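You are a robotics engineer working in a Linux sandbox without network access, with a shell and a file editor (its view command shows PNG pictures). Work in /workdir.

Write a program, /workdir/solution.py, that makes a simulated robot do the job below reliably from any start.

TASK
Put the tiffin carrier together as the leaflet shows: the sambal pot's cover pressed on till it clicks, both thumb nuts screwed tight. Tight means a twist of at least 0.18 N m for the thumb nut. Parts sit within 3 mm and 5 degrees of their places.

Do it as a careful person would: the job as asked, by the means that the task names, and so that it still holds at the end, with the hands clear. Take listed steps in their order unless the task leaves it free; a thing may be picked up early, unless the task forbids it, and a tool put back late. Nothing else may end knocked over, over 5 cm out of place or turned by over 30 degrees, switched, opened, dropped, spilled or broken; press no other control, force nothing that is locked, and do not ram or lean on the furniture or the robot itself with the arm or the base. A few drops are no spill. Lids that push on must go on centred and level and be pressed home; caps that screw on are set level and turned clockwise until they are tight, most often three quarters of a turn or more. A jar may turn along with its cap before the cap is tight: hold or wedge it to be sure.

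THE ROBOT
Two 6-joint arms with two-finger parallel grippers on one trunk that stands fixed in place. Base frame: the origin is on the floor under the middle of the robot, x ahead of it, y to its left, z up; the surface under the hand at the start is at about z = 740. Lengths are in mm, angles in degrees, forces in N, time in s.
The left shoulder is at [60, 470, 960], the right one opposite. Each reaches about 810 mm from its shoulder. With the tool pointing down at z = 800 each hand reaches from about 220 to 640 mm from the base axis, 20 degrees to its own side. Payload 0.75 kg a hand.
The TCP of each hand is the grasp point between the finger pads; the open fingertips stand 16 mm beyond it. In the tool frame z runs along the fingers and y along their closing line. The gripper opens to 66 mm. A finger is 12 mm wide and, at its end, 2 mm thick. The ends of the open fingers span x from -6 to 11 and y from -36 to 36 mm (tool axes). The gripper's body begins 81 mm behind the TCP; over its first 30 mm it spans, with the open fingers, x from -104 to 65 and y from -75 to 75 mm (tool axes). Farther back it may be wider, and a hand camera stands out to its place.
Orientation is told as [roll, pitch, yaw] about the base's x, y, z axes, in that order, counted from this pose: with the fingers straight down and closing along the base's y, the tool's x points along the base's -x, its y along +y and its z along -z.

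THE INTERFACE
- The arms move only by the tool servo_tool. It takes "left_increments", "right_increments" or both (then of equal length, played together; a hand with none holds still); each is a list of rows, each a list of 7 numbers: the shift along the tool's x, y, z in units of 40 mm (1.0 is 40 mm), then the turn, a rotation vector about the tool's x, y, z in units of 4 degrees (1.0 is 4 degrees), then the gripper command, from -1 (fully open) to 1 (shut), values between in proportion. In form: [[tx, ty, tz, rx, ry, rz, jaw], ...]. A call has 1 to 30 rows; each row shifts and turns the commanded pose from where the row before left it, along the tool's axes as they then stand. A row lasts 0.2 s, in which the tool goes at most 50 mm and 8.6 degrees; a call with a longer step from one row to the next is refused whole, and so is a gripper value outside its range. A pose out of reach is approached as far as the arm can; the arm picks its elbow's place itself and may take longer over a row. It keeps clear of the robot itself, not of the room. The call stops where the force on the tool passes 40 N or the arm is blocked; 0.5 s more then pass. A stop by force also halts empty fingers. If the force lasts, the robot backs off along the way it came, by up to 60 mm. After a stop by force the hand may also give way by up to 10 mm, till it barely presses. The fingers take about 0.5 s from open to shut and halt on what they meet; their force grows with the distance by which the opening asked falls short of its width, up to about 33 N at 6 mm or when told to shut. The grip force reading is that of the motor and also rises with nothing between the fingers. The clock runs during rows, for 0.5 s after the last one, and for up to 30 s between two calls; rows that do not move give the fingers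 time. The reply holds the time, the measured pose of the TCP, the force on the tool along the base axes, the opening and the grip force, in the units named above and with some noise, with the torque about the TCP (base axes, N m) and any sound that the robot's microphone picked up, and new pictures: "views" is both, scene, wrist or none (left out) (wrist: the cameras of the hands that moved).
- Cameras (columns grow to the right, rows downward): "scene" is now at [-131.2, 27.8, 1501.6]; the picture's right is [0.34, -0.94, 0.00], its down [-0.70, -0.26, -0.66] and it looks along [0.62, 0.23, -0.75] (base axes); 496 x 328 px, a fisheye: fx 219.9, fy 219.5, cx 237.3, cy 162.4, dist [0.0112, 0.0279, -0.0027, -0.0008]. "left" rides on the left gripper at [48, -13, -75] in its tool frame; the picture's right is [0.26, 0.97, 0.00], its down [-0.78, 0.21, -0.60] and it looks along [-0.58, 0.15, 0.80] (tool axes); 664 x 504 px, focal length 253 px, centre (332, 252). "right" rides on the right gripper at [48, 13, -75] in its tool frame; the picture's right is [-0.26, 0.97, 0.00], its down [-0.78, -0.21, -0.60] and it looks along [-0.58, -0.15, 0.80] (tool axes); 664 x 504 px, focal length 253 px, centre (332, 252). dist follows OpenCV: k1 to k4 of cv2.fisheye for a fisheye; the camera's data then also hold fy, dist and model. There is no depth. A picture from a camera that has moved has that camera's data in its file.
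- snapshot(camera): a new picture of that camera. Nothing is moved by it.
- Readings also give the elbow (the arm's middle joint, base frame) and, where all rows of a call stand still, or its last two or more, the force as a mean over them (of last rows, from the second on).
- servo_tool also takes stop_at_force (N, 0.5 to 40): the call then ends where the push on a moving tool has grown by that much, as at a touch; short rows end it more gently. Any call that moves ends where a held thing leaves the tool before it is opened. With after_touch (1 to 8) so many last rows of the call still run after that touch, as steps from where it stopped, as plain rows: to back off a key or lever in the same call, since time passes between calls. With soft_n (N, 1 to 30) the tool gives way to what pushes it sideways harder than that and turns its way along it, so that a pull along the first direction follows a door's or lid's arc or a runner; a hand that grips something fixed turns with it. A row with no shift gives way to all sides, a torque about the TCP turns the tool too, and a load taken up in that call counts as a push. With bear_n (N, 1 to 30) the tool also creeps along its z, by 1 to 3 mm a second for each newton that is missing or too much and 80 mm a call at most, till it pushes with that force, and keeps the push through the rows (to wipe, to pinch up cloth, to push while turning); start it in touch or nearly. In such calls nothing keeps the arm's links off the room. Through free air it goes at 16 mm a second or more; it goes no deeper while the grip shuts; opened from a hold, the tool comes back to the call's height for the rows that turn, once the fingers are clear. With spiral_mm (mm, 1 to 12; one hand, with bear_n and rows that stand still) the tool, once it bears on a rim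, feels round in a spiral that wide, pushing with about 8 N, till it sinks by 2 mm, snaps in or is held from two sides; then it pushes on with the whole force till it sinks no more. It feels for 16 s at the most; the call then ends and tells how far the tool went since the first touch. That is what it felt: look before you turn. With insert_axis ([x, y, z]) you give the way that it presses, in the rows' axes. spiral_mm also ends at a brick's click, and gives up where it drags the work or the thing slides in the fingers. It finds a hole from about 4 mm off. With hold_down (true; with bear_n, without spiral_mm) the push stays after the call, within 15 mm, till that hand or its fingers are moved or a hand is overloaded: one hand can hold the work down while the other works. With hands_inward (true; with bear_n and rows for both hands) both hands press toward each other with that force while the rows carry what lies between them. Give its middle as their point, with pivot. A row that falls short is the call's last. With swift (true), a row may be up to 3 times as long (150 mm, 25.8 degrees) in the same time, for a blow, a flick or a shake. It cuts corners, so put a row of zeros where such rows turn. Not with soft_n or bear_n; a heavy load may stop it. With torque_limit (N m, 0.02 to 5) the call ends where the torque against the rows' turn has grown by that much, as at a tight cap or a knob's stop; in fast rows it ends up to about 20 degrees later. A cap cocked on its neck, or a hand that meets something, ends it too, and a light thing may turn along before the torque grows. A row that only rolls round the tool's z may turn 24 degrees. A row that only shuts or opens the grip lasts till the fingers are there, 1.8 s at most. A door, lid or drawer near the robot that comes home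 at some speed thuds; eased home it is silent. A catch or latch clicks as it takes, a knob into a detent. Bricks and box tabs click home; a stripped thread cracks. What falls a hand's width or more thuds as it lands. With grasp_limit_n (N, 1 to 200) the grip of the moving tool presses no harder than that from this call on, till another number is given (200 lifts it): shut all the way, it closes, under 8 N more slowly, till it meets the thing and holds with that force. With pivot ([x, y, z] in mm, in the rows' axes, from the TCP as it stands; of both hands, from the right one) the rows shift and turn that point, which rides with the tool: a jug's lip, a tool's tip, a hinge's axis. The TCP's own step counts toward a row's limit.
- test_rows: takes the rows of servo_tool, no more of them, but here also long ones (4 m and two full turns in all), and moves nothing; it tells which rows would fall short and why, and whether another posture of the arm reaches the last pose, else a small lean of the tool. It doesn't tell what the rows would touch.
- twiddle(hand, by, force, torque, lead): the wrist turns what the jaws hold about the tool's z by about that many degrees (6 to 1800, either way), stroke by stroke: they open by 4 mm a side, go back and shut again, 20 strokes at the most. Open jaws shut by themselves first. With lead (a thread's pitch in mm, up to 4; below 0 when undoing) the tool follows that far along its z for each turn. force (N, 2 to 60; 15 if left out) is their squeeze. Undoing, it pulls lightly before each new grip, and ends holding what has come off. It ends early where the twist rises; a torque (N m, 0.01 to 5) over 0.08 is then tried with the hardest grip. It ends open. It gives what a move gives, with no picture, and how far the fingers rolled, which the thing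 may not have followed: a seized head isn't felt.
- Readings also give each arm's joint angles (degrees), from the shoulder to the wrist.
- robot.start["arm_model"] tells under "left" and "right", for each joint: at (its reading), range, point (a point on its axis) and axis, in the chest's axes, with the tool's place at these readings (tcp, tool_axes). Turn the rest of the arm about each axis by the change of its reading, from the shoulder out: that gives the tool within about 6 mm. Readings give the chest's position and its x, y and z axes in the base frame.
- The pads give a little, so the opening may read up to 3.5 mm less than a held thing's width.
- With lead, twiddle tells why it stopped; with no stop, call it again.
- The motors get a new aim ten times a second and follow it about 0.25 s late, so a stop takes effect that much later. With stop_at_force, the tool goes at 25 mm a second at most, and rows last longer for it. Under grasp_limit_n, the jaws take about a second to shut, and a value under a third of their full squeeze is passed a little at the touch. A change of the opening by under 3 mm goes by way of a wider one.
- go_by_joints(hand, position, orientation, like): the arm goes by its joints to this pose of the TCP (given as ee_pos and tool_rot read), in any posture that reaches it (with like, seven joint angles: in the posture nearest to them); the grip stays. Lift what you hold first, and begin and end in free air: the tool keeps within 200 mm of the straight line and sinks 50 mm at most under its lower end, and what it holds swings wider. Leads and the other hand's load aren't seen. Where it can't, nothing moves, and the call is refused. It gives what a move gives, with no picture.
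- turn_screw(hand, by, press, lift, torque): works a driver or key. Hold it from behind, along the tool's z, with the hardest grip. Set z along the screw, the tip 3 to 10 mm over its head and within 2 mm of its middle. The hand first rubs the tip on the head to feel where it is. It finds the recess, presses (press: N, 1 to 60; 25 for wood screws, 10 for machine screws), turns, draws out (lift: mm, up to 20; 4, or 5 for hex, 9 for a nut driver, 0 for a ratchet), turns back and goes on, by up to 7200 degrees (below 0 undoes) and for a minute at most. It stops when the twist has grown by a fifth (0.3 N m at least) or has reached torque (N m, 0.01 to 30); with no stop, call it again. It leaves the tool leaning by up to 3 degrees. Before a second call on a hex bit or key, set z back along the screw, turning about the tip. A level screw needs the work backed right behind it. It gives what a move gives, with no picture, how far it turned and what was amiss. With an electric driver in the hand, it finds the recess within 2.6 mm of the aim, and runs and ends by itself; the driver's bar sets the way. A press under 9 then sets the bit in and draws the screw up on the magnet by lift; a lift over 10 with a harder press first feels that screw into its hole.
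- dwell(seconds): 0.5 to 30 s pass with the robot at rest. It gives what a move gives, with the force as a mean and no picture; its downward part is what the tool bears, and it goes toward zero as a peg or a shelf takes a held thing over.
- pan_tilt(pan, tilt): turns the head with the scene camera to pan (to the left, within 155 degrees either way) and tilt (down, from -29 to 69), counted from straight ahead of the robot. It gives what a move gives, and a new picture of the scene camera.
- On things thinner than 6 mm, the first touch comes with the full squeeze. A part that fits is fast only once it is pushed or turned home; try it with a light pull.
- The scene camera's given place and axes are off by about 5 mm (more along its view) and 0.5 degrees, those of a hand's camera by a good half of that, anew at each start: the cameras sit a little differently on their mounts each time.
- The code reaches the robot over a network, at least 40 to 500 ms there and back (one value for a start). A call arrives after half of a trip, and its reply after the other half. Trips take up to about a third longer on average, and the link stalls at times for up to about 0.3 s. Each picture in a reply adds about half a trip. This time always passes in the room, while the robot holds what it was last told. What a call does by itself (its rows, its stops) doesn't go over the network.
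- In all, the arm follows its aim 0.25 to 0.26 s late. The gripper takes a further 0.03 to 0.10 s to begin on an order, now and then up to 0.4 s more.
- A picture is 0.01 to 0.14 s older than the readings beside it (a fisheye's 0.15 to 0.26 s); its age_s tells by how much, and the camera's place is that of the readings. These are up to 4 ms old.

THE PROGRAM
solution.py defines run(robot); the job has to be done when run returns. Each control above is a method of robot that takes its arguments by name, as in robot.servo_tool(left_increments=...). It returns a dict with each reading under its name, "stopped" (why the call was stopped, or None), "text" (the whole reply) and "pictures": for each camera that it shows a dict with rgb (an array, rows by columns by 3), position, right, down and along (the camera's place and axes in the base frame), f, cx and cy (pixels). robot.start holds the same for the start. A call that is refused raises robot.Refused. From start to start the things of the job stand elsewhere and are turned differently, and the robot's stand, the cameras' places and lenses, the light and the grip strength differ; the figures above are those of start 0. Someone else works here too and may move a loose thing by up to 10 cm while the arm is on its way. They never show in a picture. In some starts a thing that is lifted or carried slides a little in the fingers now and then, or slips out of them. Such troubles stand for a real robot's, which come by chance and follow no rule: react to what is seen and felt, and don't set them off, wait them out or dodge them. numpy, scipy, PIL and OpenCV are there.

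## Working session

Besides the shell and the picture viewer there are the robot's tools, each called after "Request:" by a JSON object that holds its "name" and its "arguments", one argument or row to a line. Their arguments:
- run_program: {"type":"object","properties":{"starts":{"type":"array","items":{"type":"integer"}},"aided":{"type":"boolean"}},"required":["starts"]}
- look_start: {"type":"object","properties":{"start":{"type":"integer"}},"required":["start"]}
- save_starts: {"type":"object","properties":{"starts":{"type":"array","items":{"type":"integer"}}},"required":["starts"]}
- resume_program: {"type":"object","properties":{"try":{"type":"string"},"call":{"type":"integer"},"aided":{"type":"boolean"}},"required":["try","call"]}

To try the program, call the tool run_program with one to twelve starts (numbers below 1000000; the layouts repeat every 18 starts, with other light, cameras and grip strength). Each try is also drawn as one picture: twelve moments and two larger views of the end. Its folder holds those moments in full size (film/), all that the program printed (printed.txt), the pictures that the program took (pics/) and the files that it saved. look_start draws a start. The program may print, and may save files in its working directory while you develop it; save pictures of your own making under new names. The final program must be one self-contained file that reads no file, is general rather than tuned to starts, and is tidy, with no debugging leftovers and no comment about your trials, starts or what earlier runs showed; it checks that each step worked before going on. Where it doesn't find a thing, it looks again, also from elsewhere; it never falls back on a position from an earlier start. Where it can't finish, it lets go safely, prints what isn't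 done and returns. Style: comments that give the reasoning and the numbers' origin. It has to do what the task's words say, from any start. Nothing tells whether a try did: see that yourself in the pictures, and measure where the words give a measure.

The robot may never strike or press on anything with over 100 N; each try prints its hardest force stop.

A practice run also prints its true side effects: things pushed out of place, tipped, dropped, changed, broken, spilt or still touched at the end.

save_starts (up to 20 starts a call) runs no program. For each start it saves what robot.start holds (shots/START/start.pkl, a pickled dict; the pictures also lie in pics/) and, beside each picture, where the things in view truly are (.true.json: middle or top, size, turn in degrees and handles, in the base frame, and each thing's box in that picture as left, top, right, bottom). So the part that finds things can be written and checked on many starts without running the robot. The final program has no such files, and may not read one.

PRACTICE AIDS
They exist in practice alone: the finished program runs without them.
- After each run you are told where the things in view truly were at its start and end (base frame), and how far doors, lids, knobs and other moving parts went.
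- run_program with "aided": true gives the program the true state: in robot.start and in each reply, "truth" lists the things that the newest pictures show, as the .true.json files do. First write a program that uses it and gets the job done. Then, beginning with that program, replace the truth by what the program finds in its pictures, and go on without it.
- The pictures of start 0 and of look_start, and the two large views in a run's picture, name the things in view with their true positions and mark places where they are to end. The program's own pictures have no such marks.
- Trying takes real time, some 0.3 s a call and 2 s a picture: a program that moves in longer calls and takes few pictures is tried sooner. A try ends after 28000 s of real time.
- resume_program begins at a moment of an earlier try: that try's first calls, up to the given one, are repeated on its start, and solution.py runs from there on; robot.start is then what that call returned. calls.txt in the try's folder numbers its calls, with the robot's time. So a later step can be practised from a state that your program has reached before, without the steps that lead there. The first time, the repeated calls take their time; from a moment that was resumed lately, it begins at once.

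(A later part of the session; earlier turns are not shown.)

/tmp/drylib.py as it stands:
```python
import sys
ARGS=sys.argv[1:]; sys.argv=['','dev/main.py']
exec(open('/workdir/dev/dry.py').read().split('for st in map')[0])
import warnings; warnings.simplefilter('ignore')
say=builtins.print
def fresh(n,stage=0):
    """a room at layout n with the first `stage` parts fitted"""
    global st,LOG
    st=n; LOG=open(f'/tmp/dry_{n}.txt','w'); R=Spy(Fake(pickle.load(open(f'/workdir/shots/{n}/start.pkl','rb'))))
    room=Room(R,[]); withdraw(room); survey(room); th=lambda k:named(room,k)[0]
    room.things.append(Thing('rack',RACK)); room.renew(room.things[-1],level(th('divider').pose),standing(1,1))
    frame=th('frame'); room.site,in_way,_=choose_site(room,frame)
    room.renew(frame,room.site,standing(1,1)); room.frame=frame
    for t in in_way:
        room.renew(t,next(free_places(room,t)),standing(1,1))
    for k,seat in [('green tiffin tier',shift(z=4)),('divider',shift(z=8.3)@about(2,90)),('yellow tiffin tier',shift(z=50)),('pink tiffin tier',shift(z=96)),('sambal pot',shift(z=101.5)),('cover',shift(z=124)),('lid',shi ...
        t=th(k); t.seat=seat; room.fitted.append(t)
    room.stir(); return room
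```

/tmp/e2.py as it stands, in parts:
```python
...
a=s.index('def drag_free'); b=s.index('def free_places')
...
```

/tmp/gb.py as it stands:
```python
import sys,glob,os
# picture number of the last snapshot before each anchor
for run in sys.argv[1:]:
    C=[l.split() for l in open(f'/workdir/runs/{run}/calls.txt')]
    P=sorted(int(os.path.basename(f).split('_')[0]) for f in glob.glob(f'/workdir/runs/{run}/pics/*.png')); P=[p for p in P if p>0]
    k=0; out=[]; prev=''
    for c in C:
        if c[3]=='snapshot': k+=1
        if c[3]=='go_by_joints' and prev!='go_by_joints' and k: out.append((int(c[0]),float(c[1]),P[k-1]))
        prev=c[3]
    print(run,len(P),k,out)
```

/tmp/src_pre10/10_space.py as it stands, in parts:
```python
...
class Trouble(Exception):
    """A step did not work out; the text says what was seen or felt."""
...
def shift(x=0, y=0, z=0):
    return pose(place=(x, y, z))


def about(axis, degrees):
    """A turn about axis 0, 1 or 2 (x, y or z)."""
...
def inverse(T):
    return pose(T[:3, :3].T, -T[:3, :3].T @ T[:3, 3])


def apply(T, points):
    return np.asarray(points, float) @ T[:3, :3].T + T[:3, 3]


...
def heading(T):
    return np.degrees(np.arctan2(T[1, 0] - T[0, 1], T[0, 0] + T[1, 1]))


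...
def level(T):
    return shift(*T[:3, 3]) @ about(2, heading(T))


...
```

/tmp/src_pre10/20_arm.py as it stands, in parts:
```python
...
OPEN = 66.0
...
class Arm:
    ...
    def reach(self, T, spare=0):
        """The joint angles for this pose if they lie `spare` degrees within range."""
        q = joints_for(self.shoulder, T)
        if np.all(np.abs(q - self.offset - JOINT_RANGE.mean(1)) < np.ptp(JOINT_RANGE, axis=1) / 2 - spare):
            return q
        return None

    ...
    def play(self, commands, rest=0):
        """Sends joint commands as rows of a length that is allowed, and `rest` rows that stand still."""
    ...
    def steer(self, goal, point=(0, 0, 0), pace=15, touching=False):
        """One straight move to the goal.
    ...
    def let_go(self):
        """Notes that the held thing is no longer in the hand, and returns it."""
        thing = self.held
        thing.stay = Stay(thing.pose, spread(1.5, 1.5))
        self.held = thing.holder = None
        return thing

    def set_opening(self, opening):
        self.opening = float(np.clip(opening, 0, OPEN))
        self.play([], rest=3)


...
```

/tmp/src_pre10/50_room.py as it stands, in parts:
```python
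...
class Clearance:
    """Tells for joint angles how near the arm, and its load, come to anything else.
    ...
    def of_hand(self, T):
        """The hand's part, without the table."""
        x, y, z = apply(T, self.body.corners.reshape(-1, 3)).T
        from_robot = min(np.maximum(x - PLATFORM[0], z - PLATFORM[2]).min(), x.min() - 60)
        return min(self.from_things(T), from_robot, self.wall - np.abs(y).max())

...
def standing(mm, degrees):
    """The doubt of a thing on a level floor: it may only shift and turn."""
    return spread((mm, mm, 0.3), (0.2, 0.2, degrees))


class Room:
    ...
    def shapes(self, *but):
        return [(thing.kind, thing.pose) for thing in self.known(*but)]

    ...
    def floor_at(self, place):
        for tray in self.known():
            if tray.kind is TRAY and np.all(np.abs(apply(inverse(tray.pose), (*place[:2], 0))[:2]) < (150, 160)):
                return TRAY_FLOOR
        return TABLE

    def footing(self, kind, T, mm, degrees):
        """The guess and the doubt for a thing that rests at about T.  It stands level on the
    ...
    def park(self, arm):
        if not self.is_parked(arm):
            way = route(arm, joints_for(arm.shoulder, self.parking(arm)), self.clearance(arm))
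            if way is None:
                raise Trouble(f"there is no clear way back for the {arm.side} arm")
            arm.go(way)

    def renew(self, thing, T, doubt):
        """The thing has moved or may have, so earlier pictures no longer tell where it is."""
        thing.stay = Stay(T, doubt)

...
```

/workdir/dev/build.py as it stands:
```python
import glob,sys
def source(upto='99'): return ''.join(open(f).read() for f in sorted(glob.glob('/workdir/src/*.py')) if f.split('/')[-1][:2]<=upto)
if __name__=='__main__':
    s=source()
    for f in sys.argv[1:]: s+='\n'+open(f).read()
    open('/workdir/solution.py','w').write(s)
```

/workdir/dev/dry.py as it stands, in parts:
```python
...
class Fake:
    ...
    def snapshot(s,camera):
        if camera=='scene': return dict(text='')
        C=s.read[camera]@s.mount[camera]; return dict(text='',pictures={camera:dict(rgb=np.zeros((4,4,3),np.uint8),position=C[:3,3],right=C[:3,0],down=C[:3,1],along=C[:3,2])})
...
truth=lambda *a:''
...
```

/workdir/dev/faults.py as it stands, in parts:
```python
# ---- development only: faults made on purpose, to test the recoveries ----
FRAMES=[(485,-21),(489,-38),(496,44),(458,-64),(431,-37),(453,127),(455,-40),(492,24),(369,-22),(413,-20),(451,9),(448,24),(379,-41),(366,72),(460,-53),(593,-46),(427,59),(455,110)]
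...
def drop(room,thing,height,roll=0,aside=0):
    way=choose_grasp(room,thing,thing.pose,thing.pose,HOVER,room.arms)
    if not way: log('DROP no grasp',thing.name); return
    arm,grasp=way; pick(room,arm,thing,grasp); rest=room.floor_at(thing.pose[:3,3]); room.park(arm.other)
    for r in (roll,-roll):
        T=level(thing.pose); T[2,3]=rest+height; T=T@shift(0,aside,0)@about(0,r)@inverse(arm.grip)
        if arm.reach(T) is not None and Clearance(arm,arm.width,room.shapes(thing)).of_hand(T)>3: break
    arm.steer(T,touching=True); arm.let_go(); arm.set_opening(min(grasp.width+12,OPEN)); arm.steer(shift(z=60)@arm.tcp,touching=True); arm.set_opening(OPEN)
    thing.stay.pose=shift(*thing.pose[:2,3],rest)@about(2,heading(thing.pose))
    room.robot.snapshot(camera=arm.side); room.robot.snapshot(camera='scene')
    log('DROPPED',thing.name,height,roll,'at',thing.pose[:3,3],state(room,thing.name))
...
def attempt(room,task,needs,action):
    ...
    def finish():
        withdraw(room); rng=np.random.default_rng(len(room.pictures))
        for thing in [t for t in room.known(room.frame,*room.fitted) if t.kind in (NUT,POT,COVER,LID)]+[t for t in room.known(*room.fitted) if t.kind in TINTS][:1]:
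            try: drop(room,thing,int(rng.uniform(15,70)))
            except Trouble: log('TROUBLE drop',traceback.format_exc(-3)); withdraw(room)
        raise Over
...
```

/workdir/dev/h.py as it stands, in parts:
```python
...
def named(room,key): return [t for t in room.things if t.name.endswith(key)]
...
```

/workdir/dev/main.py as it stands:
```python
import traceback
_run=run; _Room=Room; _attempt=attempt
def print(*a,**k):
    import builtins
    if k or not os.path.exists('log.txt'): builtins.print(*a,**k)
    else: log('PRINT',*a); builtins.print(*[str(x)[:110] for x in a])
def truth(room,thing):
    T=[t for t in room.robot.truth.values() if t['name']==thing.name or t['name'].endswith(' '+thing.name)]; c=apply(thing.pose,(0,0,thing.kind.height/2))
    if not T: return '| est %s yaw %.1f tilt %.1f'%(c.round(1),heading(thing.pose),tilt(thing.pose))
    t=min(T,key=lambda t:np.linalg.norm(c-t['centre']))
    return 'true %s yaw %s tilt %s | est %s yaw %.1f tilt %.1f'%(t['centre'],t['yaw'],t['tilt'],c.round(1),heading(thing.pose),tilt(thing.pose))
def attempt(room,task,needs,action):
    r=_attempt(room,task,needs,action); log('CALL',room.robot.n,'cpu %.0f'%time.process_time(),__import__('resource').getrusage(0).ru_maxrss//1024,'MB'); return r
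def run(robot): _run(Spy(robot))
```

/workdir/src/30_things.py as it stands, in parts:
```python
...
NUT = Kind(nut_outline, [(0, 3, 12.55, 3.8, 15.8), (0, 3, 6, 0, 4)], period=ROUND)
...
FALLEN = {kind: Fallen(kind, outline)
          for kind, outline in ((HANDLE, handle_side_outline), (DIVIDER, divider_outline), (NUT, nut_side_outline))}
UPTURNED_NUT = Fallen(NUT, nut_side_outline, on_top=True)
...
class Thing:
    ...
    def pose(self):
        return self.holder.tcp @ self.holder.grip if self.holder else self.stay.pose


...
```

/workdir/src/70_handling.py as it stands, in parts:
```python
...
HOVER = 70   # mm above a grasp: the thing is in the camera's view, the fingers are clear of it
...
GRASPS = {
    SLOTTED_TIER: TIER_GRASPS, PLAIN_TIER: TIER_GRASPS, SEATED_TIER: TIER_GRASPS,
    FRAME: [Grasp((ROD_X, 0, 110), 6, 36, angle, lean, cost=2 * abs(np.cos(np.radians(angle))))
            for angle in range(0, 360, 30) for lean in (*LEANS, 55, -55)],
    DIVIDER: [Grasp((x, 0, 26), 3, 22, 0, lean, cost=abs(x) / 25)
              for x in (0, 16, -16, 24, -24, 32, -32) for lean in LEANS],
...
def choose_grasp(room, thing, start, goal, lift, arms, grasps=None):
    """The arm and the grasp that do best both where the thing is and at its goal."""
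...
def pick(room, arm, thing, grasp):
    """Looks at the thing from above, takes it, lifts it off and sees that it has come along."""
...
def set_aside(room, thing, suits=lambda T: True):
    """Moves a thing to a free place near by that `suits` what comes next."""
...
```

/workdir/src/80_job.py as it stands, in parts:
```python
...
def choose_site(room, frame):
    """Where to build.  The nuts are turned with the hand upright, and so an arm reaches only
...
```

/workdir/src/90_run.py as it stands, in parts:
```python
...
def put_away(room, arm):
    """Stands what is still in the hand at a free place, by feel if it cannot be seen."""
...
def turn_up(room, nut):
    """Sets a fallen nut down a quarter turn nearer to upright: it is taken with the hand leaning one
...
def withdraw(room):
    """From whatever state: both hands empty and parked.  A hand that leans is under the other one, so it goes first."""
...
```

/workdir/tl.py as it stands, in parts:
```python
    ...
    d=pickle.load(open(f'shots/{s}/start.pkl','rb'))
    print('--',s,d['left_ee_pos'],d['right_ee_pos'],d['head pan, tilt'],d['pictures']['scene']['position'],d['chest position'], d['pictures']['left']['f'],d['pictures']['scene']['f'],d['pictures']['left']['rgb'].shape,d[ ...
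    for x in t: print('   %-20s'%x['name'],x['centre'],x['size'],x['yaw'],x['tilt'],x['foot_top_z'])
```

```bash
cd /workdir && grep -H -E "Trouble" runs/02[1-4]_start*/log.txt | grep -v "raise" | sed 's/.log.txt//' | cut -c6-170 | uniq -c | head -60; cat runs/026_start78/printed.txt | head -40; python3 /tmp/gb.py 026_start78 026_start80 026_start81 026_start75
```

```text
      1 021_start10:<run_path>.Trouble: the left arm was stopped: it fell short
      1 021_start10:PRINT Trouble with finding the things: the left arm was stopped: it fell short
      1 021_start13:<run_path>.Trouble: the left arm was stopped: it fell short
      1 021_start13:PRINT Trouble with finding the things: the left arm was stopped: it fell short
      1 021_start14:<run_path>.Trouble: the green tiffin tier is not to be seen where it should be
      1 021_start14:PRINT Trouble with fitting the green tiffin tier: the green tiffin tier is not to be seen where it should be
      1 021_start2:<run_path>.Trouble: the right hand did not get down round the pink tiffin tier
      1 021_start2:PRINT Trouble with setting up the frame: the right hand did not get down round the pink tiffin tier
      1 021_start2:<run_path>.Trouble: the green tiffin tier is not to be seen where it should be
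      1 021_start2:PRINT Trouble with fitting the green tiffin tier: the green tiffin tier is not to be seen where it should be
      1 021_start4:<run_path>.Trouble: a place is out of the right arm's reach
      1 021_start4:PRINT Trouble with closing the sambal pot: a place is out of the right arm's reach
      1 021_start5:<run_path>.Trouble: the left arm was stopped: it fell short
      1 021_start5:PRINT Trouble with finding the things: the left arm was stopped: it fell short
      1 021_start5:<run_path>.Trouble: there is no clear way back for the right arm
      1 021_start5:PRINT Trouble with fitting the tier divider: there is no clear way back for the right arm
      1 021_start9:<run_path>.Trouble: the green tiffin tier is not to be seen where it should be
      1 021_start9:PRINT Trouble with fitting the green tiffin tier: the green tiffin tier is not to be seen where it should be
      1 021_start9:<run_path>.Trouble: the tier divider does not sit in its place
      1 021_start9:PRINT Trouble with fitting the tier divider: the tier divider does not sit in its place
      1 021_start9:<run_path>.Trouble: the tier divider is not found
      1 021_start9:PRINT Trouble with fitting the tier divider: the tier divider is not found
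      1 021_start9:<run_path>.Trouble: the tier divider is not found
      1 021_start9:PRINT Trouble with fitting the tier divider: the tier divider is not found
      1 022_start19:<run_path>.Trouble: the left arm was stopped: stopped in row 7 (left hand): the arm was blocked (upper arm on something outside); the commanded pose is n
      1 022_start19:PRINT Trouble with fitting the tiffin lid: the left arm was stopped: stopped in row 7 (left hand): the arm was blocked (upper arm on something outside); 
      1 022_start19:<run_path>.Trouble: the left arm was stopped: stopped in row 12 (left hand): the force on the tool passed its limit at 40 N (the readings are from after 
      1 022_start19:PRINT Trouble with fitting the tiffin lid: the left arm was stopped: stopped in row 12 (left hand): the force on the tool passed its limit at 40 N (the r
      1 022_start21:<run_path>.Trouble: the sambal pot is not to be seen where it should be
      1 022_start21:PRINT Trouble with closing the sambal pot: the sambal pot is not to be seen where it should be
      1 022_start22:<run_path>.Trouble: the tiffin handle is not to be seen where it should be
      1 022_start22:PRINT Trouble with fitting the tiffin handle: the tiffin handle is not to be seen where it should be
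      1 022_start22:<run_path>.Trouble: the tiffin handle is not to be seen where it should be
      1 022_start22:PRINT Trouble with fitting the tiffin handle: the tiffin handle is not to be seen where it should be
      1 022_start22:<run_path>.Trouble: the tiffin handle is not to be seen where it should be
      1 022_start22:PRINT Trouble with fitting the tiffin handle: the tiffin handle is not to be seen where it should be
      1 022_start22:<run_path>.Trouble: the tiffin handle is not to be seen where it should be
      1 022_start22:PRINT Trouble with fitting the tiffin handle: the tiffin handle is not to be seen where it should be
      1 022_start22:<run_path>.Trouble: the tiffin handle is not to be seen where it should be
      1 022_start22:PRINT Trouble with fitting the tiffin handle: the tiffin handle is not to be seen where it should be
      1 022_start22:<run_path>.Trouble: the tiffin handle is not to be seen where it should be
      1 022_start22:PRINT Trouble with fitting the tiffin handle: the tiffin handle is not to be seen where it should be
      1 022_start24:<run_path>.Trouble: the pink tiffin tier is not to be seen where it should be
      1 022_start24:PRINT Trouble with setting up the frame: the pink tiffin tier is not to be seen where it should be
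      1 022_start27:<run_path>.Trouble: the green tiffin tier is not to be seen where it should be
      1 022_start27:PRINT Trouble with fitting the green tiffin tier: the green tiffin tier is not to be seen where it should be
      1 022_start28:<run_path>.Trouble: the right arm was stopped: stopped in row 1 (right hand): the held thing left the tool; the commanded pose is now the measured one
      1 022_start28:PRINT Trouble with starting the second nut: the right arm was stopped: stopped in row 1 (right hand): the held thing left the tool; the commanded pose is
      1 022_start34:<run_path>.Trouble: the thumb nut is not to be seen where it should be
      1 022_start34:PRINT Trouble with starting the first nut: the thumb nut is not to be seen where it should be
      1 022_start34:<run_path>.Trouble: the thumb nut came to rest 9 mm above its place
      1 022_start34:PRINT Trouble with starting the second nut: the thumb nut came to rest 9 mm above its place
      1 023_start37:<run_path>.Trouble: the sambal pot is not to be seen where it should be
      1 023_start37:PRINT Trouble with setting up the frame: the sambal pot is not to be seen where it should be
      1 023_start39:<run_path>.Trouble: the right arm was stopped: stopped in row 2 (right hand): the held thing left the tool; the commanded pose is now the measured one
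      1 023_start39:PRINT Trouble with fitting the tiffin handle: the right arm was stopped: stopped in row 2 (right hand): the held thing left the tool; the commanded pose 
      1 023_start39:<run_path>.Trouble: the tiffin handle is not to be seen where it should be
      1 023_start39:PRINT Trouble with fitting the tiffin handle: the tiffin handle is not to be seen where it should be
      1 023_start39:<run_path>.Trouble: the tiffin handle is not to be seen where it should be
      1 023_start39:PRINT Trouble with fitting the tiffin handle: the tiffin handle is not to be seen where it should be
Done with finding the things.
Done with setting up the frame.
Done with fitting the green tiffin tier.
Done with fitting the tier divider.
Done with fitting the yellow tiffin tier.
Done with fitting the pink tiffin tier.
Done with fitting the sambal pot.
Done with closing the sambal pot.
Done with fitting the tiffin lid.
Done with fitting the tiffin handle.
Done with starting the first nut.
Trouble with starting the second nut: the thumb nut has slipped out of the left hand
Trouble with starting the second nut: the thumb nut has slipped out of the left hand
Done with starting the second nut.
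The thumb nut on the left has taken 0.10 N m.
Done with tightening the nuts.
The thumb nut on the right has taken 0.29 N m.
Done with tightening the nuts.
The thumb nut on the left has taken 0.29 N m.
Done with tightening the nuts.
Done with clearing the hands.
The tiffin carrier is put together.
026_start78 220 220 [(652, 1455.3, 706), (700, 1563.4, 756), (1062, 2341.9, 1129)]
026_start80 279 279 [(173, 353.3, 204), (474, 895.4, 518), (526, 979.9, 574), (758, 1481.6, 815), (820, 1636.4, 879), (1289, 2470.4, 1356)]
026_start81 419 419 [(544, 1007.2, 588), (646, 1176.2, 696), (744, 1337.9, 797), (842, 1499.2, 897), (940, 1654.8, 997), (1038, 1812.5, 1097), (1136, 1971.9, 1196), (1234, 2128.1, 1296)]
026_start75 575 575 [(541, 994.9, 587), (909, 1668.2, 968), (1034, 1871.5, 1072), (1132, 2025.2, 1168), (1234, 2188.3, 1297), (1332, 2370.8, 1396), (1430, 2519.4, 1496), (1528, 2670.6, 1595), (1626, 2823.3, 1694), (1724, 2976.6, 1793), (1822, 3128.8, 1892)]
```

```bash
cd /workdir && sed -n 60,186p src/20_arm.py
```

```text
    def anchor(self):
        """Rows are steps from the robot's own aim.  Only this call tells where that aim is."""
        self.command = self.reading + self.sag
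        T = self.tcp_at(self.command)
        angles = Rotation.from_matrix((T @ DOWN)[:3, :3]).as_euler("xyz", degrees=True)
        self.take_reading(self.robot.go_by_joints(
            hand=self.side, position=T[:3, 3].tolist(), orientation=angles.tolist(),
            like=list(self.reply[self.side + "_joint angles"])))

    def send(self, rows, **options):
        """Plays rows, each a twist and the fingers' opening.  After a Trouble the arms have to be anchored anew."""
        rows = [[*map(float, twist / spread(40, 4)), 1 - 2 * opening / OPEN] for twist, opening in rows]
        for first in range(0, len(rows), 30):
            reply = self.robot.servo_tool(**{self.side + "_increments": rows[first:first + 30]}, **options)
            self.take_reading(reply)
            self.other.take_reading(reply)
            self.heard += re.findall("heard: (.*)", reply["text"])
            for arm in (self, self.other):
                is_lost = f"{arm.side} hand): the held thing left" in reply["text"]
                if arm.held and (arm.width < arm.grasp.width / 3 or is_lost):
                    raise Trouble(f"the {arm.let_go().name} has slipped out of the {arm.side} hand")
            if reply["stopped"] or "out of reach" in reply["text"]:
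                raise Trouble(f"the {self.side} arm was stopped: {reply['stopped'] or 'it fell short'}")

    def play(self, commands, rest=0):
        """Sends joint commands as rows of a length that is allowed, and `rest` rows that stand still."""
        steps = []
        for a, b in zip([self.command, *commands], commands):
            twist = to_twist(inverse(self.tcp_at(a)) @ self.tcp_at(b))
            count = int(max(np.linalg.norm(twist[:3]) / 45, np.degrees(np.linalg.norm(twist[3:])) / 8)) + 1
            poses = [self.tcp_at(c) for c in np.linspace(a, b, count + 1)]
            steps += [to_twist(inverse(u) @ v) for u, v in zip(poses, poses[1:])]
        self.send([(step, self.opening) for step in steps + [np.zeros(6)] * rest])
        if len(commands):
            self.command = commands[-1]

    def wind(self, *moves):
        """Each move sets the fingers' opening and then sends the last joint to an angle; a
        greater one is clockwise.  The arm follows a row late, so the fingers wait for a row
        that stands still."""
        rows = []
        for self.opening, angle in moves:
            degrees = angle - self.command[5]
            count = int(abs(degrees) / 23) + 1
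            rows += [(spread(0, (0, 0, turn)), self.opening) for turn in [0, *[degrees / count] * count, 0]]
            self.command = np.r_[self.command[:5], angle]
        self.send(rows)

    @property
    def twist(self):
        """The N m with which the last joint turns clockwise, its own friction included."""
        return -self.tcp_at(self.reading)[:3, 2] @ self.reply[self.side + "_ft_torque"]

    def follow(self, way, pace=30, touching=False):
        """Goes through these joint angles, at most `pace` mm and a fifth as many degrees a row.

        A joint that is to turn is led by its dead band, so that it starts at once and
        ends on the spot; one that is to stay is put in the band's middle, where the
        noise of its aim does not stir it.  In free air the lag that is left shows the sag."""
        commands = []
        for a, b in zip([self.q, *way], way):
            sense = np.sign(b - a) * (np.abs(b - a) > 0.02)
            probes = [self.tcp_at(a + (b - a) * t) for t in np.linspace(0, 1, 7)]
            size = np.max([np.linalg.norm(to_twist(inverse(u) @ v).reshape(2, 3), axis=1)
                           for u, v in zip(probes, probes[1:])], axis=0) * 6
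            count = int(max(size[0], 5 * np.degrees(size[1])) / pace) + 1
            commands += [a + (b - a) * (k + 1) / count - self.offset + self.sag + DEAD_BAND * sense
                         for k in range(count)]
        self.play(commands, rest=1)
        if not touching:
            lag = self.command - self.reading - self.sag - DEAD_BAND * sense
            self.sag = self.sag + 0.5 * np.abs(sense) * np.clip(lag, -1, 1)

    def go(self, way):
        """Goes through these joint angles and stops at each, so that no corner is cut."""
        for q in way:
            if np.abs(q - self.q).max() > 0.3:
                self.follow([q])

    def miss(self, goal, point=(0, 0, 0)):
        """How far a point of the tool is from its place at the goal, and the turn left."""
        now = self.tcp
        return np.r_[apply(goal, point) - apply(now, point), to_twist(goal @ inverse(now))[3:]]

    def line(self, start, goal, step=15):
        """Joint angles along the straight way between two poses."""
        twist = to_twist(inverse(start) @ goal)
        count = int(np.linalg.norm(twist[:3]) / step) + 1
        return np.array([joints_for(self.shoulder, start @ from_twist(twist * (k + 1) / count)) for k in range(count)])

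    def steer(self, goal, point=(0, 0, 0), pace=15, touching=False):
        """One straight move to the goal.

        The three big joints stick and cannot be turned by a hair.  Where that would
        be needed they stay, and the wrist, which follows better, brings `point`
        (tool axes) to its place sideways and sets the heading."""
        way = self.line(self.tcp, goal)
        turn = way[-1] - self.q
        change = np.where((np.abs(turn) < [0.1, 0.2, 0.25, 0, 0, 0]), -turn, 0)
        J = (adjoint(shift(*-apply(goal, point))) @ jacobian(self.shoulder, way[-1]))[[0, 1, 5]] * [[1], [1], [100]]
        change[3:] = -np.linalg.solve(J[:, 3:].T @ J[:, 3:] + 0.02 * np.eye(3), J[:, 3:].T @ J @ change)
        self.follow(list(way + change * (np.arange(len(way))[:, None] + 1) / len(way)), pace, touching)

    def settle(self, goal, point=(0, 0, 0), within=0.5, height=2.0, touching=False):
        """Steers till the point is `within` so many mm sideways and `height` in height.
        A move scatters by about 0.8 mm sideways and 2.5 mm in height, so this takes a few.
        A hand that has landed on something is 8 mm short or more; a smaller lag is sag."""
        for turn in range(10):
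            miss = self.miss(goal, point)
            sideways = max(np.hypot(*miss[:2]), 60 * abs(miss[5]), 25 * np.hypot(*miss[3:5]))
            if sideways < within and abs(miss[2]) < height:
                return
            self.steer(goal, point, touching=touching and (turn > 4 or np.linalg.norm(miss[:3]) > 6.5))

    def drop_of(self, mm, point):
        """The turn of the shoulder alone that lowers a point of the tool by so many mm."""
        reach = np.hypot(*(apply(self.tcp, point) - self.shoulder)[:2])
        return np.array([0, np.degrees(mm / reach), 0, 0, 0, 0])

    def push(self, newtons, point):
        """Presses straight down with a point of the tool that is in touch.  Each joint is
        sent ahead by what it yields under that load, so nothing is pushed sideways."""
        levers = np.degrees(adjoint(shift(*-apply(self.tcp, point))) @ jacobian(self.shoulder, self.q))[2] / 1000
        lead = -newtons * levers / STIFFNESS
        lead += np.clip(lead, -DEAD_BAND, DEAD_BAND)
        self.play(list(np.linspace(self.command, self.reading + self.sag + lead, 5)[1:]), rest=2)
```

```bash
cd /workdir && cat > dev/faults2.py <<'EOF'
# ---- development only: fallen nuts made on purpose ----
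exec_=None
def state(room,*keys):
    return [(t['name'],t['centre'],t['yaw'],t['tilt']) for t in room.robot.truth.values() if any(t['name'].endswith(k) for k in keys)]
def drop(room,thing,height,roll=0):
    way=choose_grasp(room,thing,thing.pose,thing.pose,HOVER,room.arms)
    if not way: log('DROP no grasp',thing.name); return
    arm,grasp=way; pick(room,arm,thing,grasp); rest=room.floor_at(thing.pose[:3,3]); room.park(arm.other)
    for r in (roll,-roll,0):
        T=level(thing.pose); T[2,3]=rest+height; T=T@about(1,r)@inverse(arm.grip)
        if arm.reach(T) is not None and Clearance(arm,arm.width,room.shapes(thing)).of_hand(T)>3: break
    arm.steer(T,touching=True); arm.let_go(); arm.set_opening(min(grasp.width+12,OPEN)); arm.set_opening(OPEN); arm.play([],rest=8)
    thing.stay.pose=shift(*thing.pose[:2,3],rest)@about(2,heading(thing.pose))
    room.robot.snapshot(camera=arm.side); room.robot.snapshot(camera='scene')
    log('DROPPED',thing.name,height,roll,'at',thing.pose[:3,3],state(room,thing.name))
def lay(room,nut,kind):
    def likeness(a,b): return (inverse(a.tool)@nut.kind.rest)[:3,2]@(inverse(b.tool)@kind.rest)[:3,2]
    alike={g:max(GRASPS[kind],key=functools.partial(likeness,g)) for g in GRASPS[nut.kind]}
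    good=[g for g in alike if likeness(g,alike[g])>np.cos(np.radians(20))]
    def way_from(T): return choose_grasp(room,nut,T,T,HOVER,room.arms,good)
    if not way_from(nut.pose): set_aside(room,nut,way_from)
    arm,g=way_from(nut.pose); pick(room,arm,nut,g); true=arm.grip@nut.kind.rest@inverse(kind.rest)
    nut.kind,arm.grasp,arm.grip=kind,alike[g],inverse(alike[g].tool); put_away(room,arm)
    room.robot.snapshot(camera=arm.side); log('LAID',kind is UPTURNED_NUT,nut.pose[:3,3],heading(nut.pose),state(room,'nut'))
    room.renew(nut,*room.footing(kind,nut.pose,4,5))
_attempt2=attempt; STEP=[0]
class Over(BaseException): pass
def attempt(room,task,needs,action):
    k=STEP[0]; STEP[0]+=1
    if k==0: return _attempt2(room,task,needs,action)
    n=int(abs(room.arms[0].robot.start['right_ee_pos'][0])*10)+FORCE; rng=np.random.default_rng(n); nuts=named(room,'thumb nut'); room.site=choose_site(room,named(room,'frame')[0])[0]
    def make():
        if not room.failures:
            for f in (lambda:(lay(room,nuts[0],FALLEN[NUT]),n%2 and lay(room,nuts[0],UPTURNED_NUT)),lambda:drop(room,nuts[1],int(rng.uniform(60,190)),int(rng.uniform(0,25)))):
                try: f()
                except Trouble: log('TROUBLE fault',traceback.format_exc(-3))
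                withdraw(room)
            for nut in nuts: nut.kind=NUT; nut.hints=[shift(300,0,900)]
            raise Trouble('made on purpose')
        room.robot.snapshot(camera='scene'); log('RESULT',*['\n   %s'%(truth(room,nut)) for nut in nuts])
    _attempt2(room,'nut test',nuts,make)
    for key in ('cover','sambal pot'):
        try: drop(room,named(room,key)[0],int(rng.uniform(60,190)),int(rng.uniform(0,15)))
        except Trouble: log('TROUBLE drop',traceback.format_exc(-3))
        withdraw(room)
    raise Over
FORCE=0; FRAMES=list(range(18))
def run(robot):
    with contextlib.suppress(Over): _run(Spy(robot))
EOF
cat > /tmp/t13.py <<'EOF'
exec(open('/tmp/drylib.py').read())
for n in map(int,ARGS[0].split(',')):
    out=[]; rng=np.random.default_rng(n)
    for kind in (FALLEN[NUT],FALLEN[NUT],FALLEN[NUT],UPTURNED_NUT):
        room=fresh(n,8); t=named(room,'nut')[0]; t.kind=kind
        others=cKDTree(np.vstack([apply(T,k.points) for k,T in room.shapes(t)]))
        for k in range(300):
            T=shift(rng.uniform(260,620),rng.uniform(-350,350))@about(2,rng.uniform(0,360)); T[2,3]=room.floor_at(T[:3,3])
            P=apply(T,t.kind.points)
            if others.query(P)[0].min()>2 and len({room.floor_at(p) for p in P[::3]})==1: break
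        room.renew(t,T,standing(1,1)); t0=time.time(); r=''
        try:
            for k in range(4):
                if t.kind is NUT: break
                turn_up(room,t); withdraw(room); r+='U' if t.kind is NUT else 'S' if t.kind is FALLEN[NUT] else 'T'
        except Trouble as e: r+=str(e)[:40]
        out.append('%s gap %.0f:%s %.0fs'%(T[:2,3].round().astype(int).tolist(),others.query(P)[0].min(),r,time.time()-t0))
    say(n,*out,[l.split()[3][:4] for l in open(f'/tmp/dry_{n}.txt') if l.startswith('turn up')],sep=' | ',flush=True)
EOF
(timeout 150 python3 /tmp/t13.py 0,2,4,6 > /tmp/a.txt 2>&1 & timeout 150 python3 /tmp/t13.py 1,3,5,7 > /tmp/b.txt 2>&1; wait); cat /tmp/a.txt /tmp/b.txt
```

```text
0 | [266, 219] gap 64:U 1s | [478, 161] gap 21:U 1s | [597, 221] gap 28:U 1s | [569, -326] gap 23:SU 3s | ['5.99', '5.99']
2 | [293, 70] gap 21:SU 5s | [328, -311] gap 6:U 1s | [497, 44] gap 106:SU 2s | [416, 119] gap 56:SU 4s | ['5.99', '32.9']
4 | [600, 8] gap 25:SU 4s | [289, 75] gap 22:U 1s | [549, -228] gap 44:U 1s | [456, 282] gap 79:SU 3s | ['5.99', '5.99']
6 | [454, -110] gap 61:U 1s | [395, 341] gap 52:U 1s | [503, -119] gap 53:U 1s | [304, -314] gap 2:TSU 9s | ['5.99', '32.9']
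1 | [444, 315] gap 81:U 1s | [602, -132] gap 19:SU 2s | [558, -64] gap 64:SU 2s | [270, 177] gap 29:SU 4s | ['5.99', '17.9']
3 | [470, -284] gap 72:U 1s | [432, -238] gap 26:U 1s | [301, -76] gap 15:SU 7s | [415, 61] gap 12:SU 3s | ['5.99', '32.9']
5 | [550, 216] gap 37:U 1s | [620, 107] gap 3:SU 2s | [358, 266] gap 18:U 1s | [515, -349] gap 23:SU 3s | ['5.99', '5.99']
7 | [485, 278] gap 20:U 1s | [262, 225] gap 70:U 1s | [428, -138] gap 3:SU 3s | [459, 347] gap 55:SU 4s | ['5.99', '5.99']
```

```bash
cd /workdir && python3 dev/final.py /tmp/solution_v10a.py; python3 dev/build.py dev/aid.py dev/main.py dev/faults2.py && wc -l solution.py && timeout 100 python3 dev/dry.py dev/main.py+dev/faults2.py 0 2>&1 | tail -3; grep -E "LAID|DROPPED|Error|RESULT|DONE" /tmp/dry_0.txt | cut -c1-150 | head
```

```text
undefined set()
unused in leaflet_outline {'eye'}
attrs set only set()
2621 lines; over 120: 0 over 130: []
2817 solution.py
<string>:801: RuntimeWarning: invalid value encountered in divide
0 12s 122 calls [] ['Trouble: made on purpose', 'Trouble with nut test: made on purpose']
DONE finding the things 0.0
LAID False [295.   165.   739.04] 89.99999999999996 []
LAID True [310.   165.   738.93] -120.00000000000001 []
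DROPPED thumb nut 161 2 at [ 313.05 -236.96  740.  ] []
RESULT 
DONE nut test 0.0
DROPPED sambal pot cover 144 13 at [627.95 -93.04 740.  ] []
DROPPED sambal pot 172 12 at [555. 179. 744.] []
```

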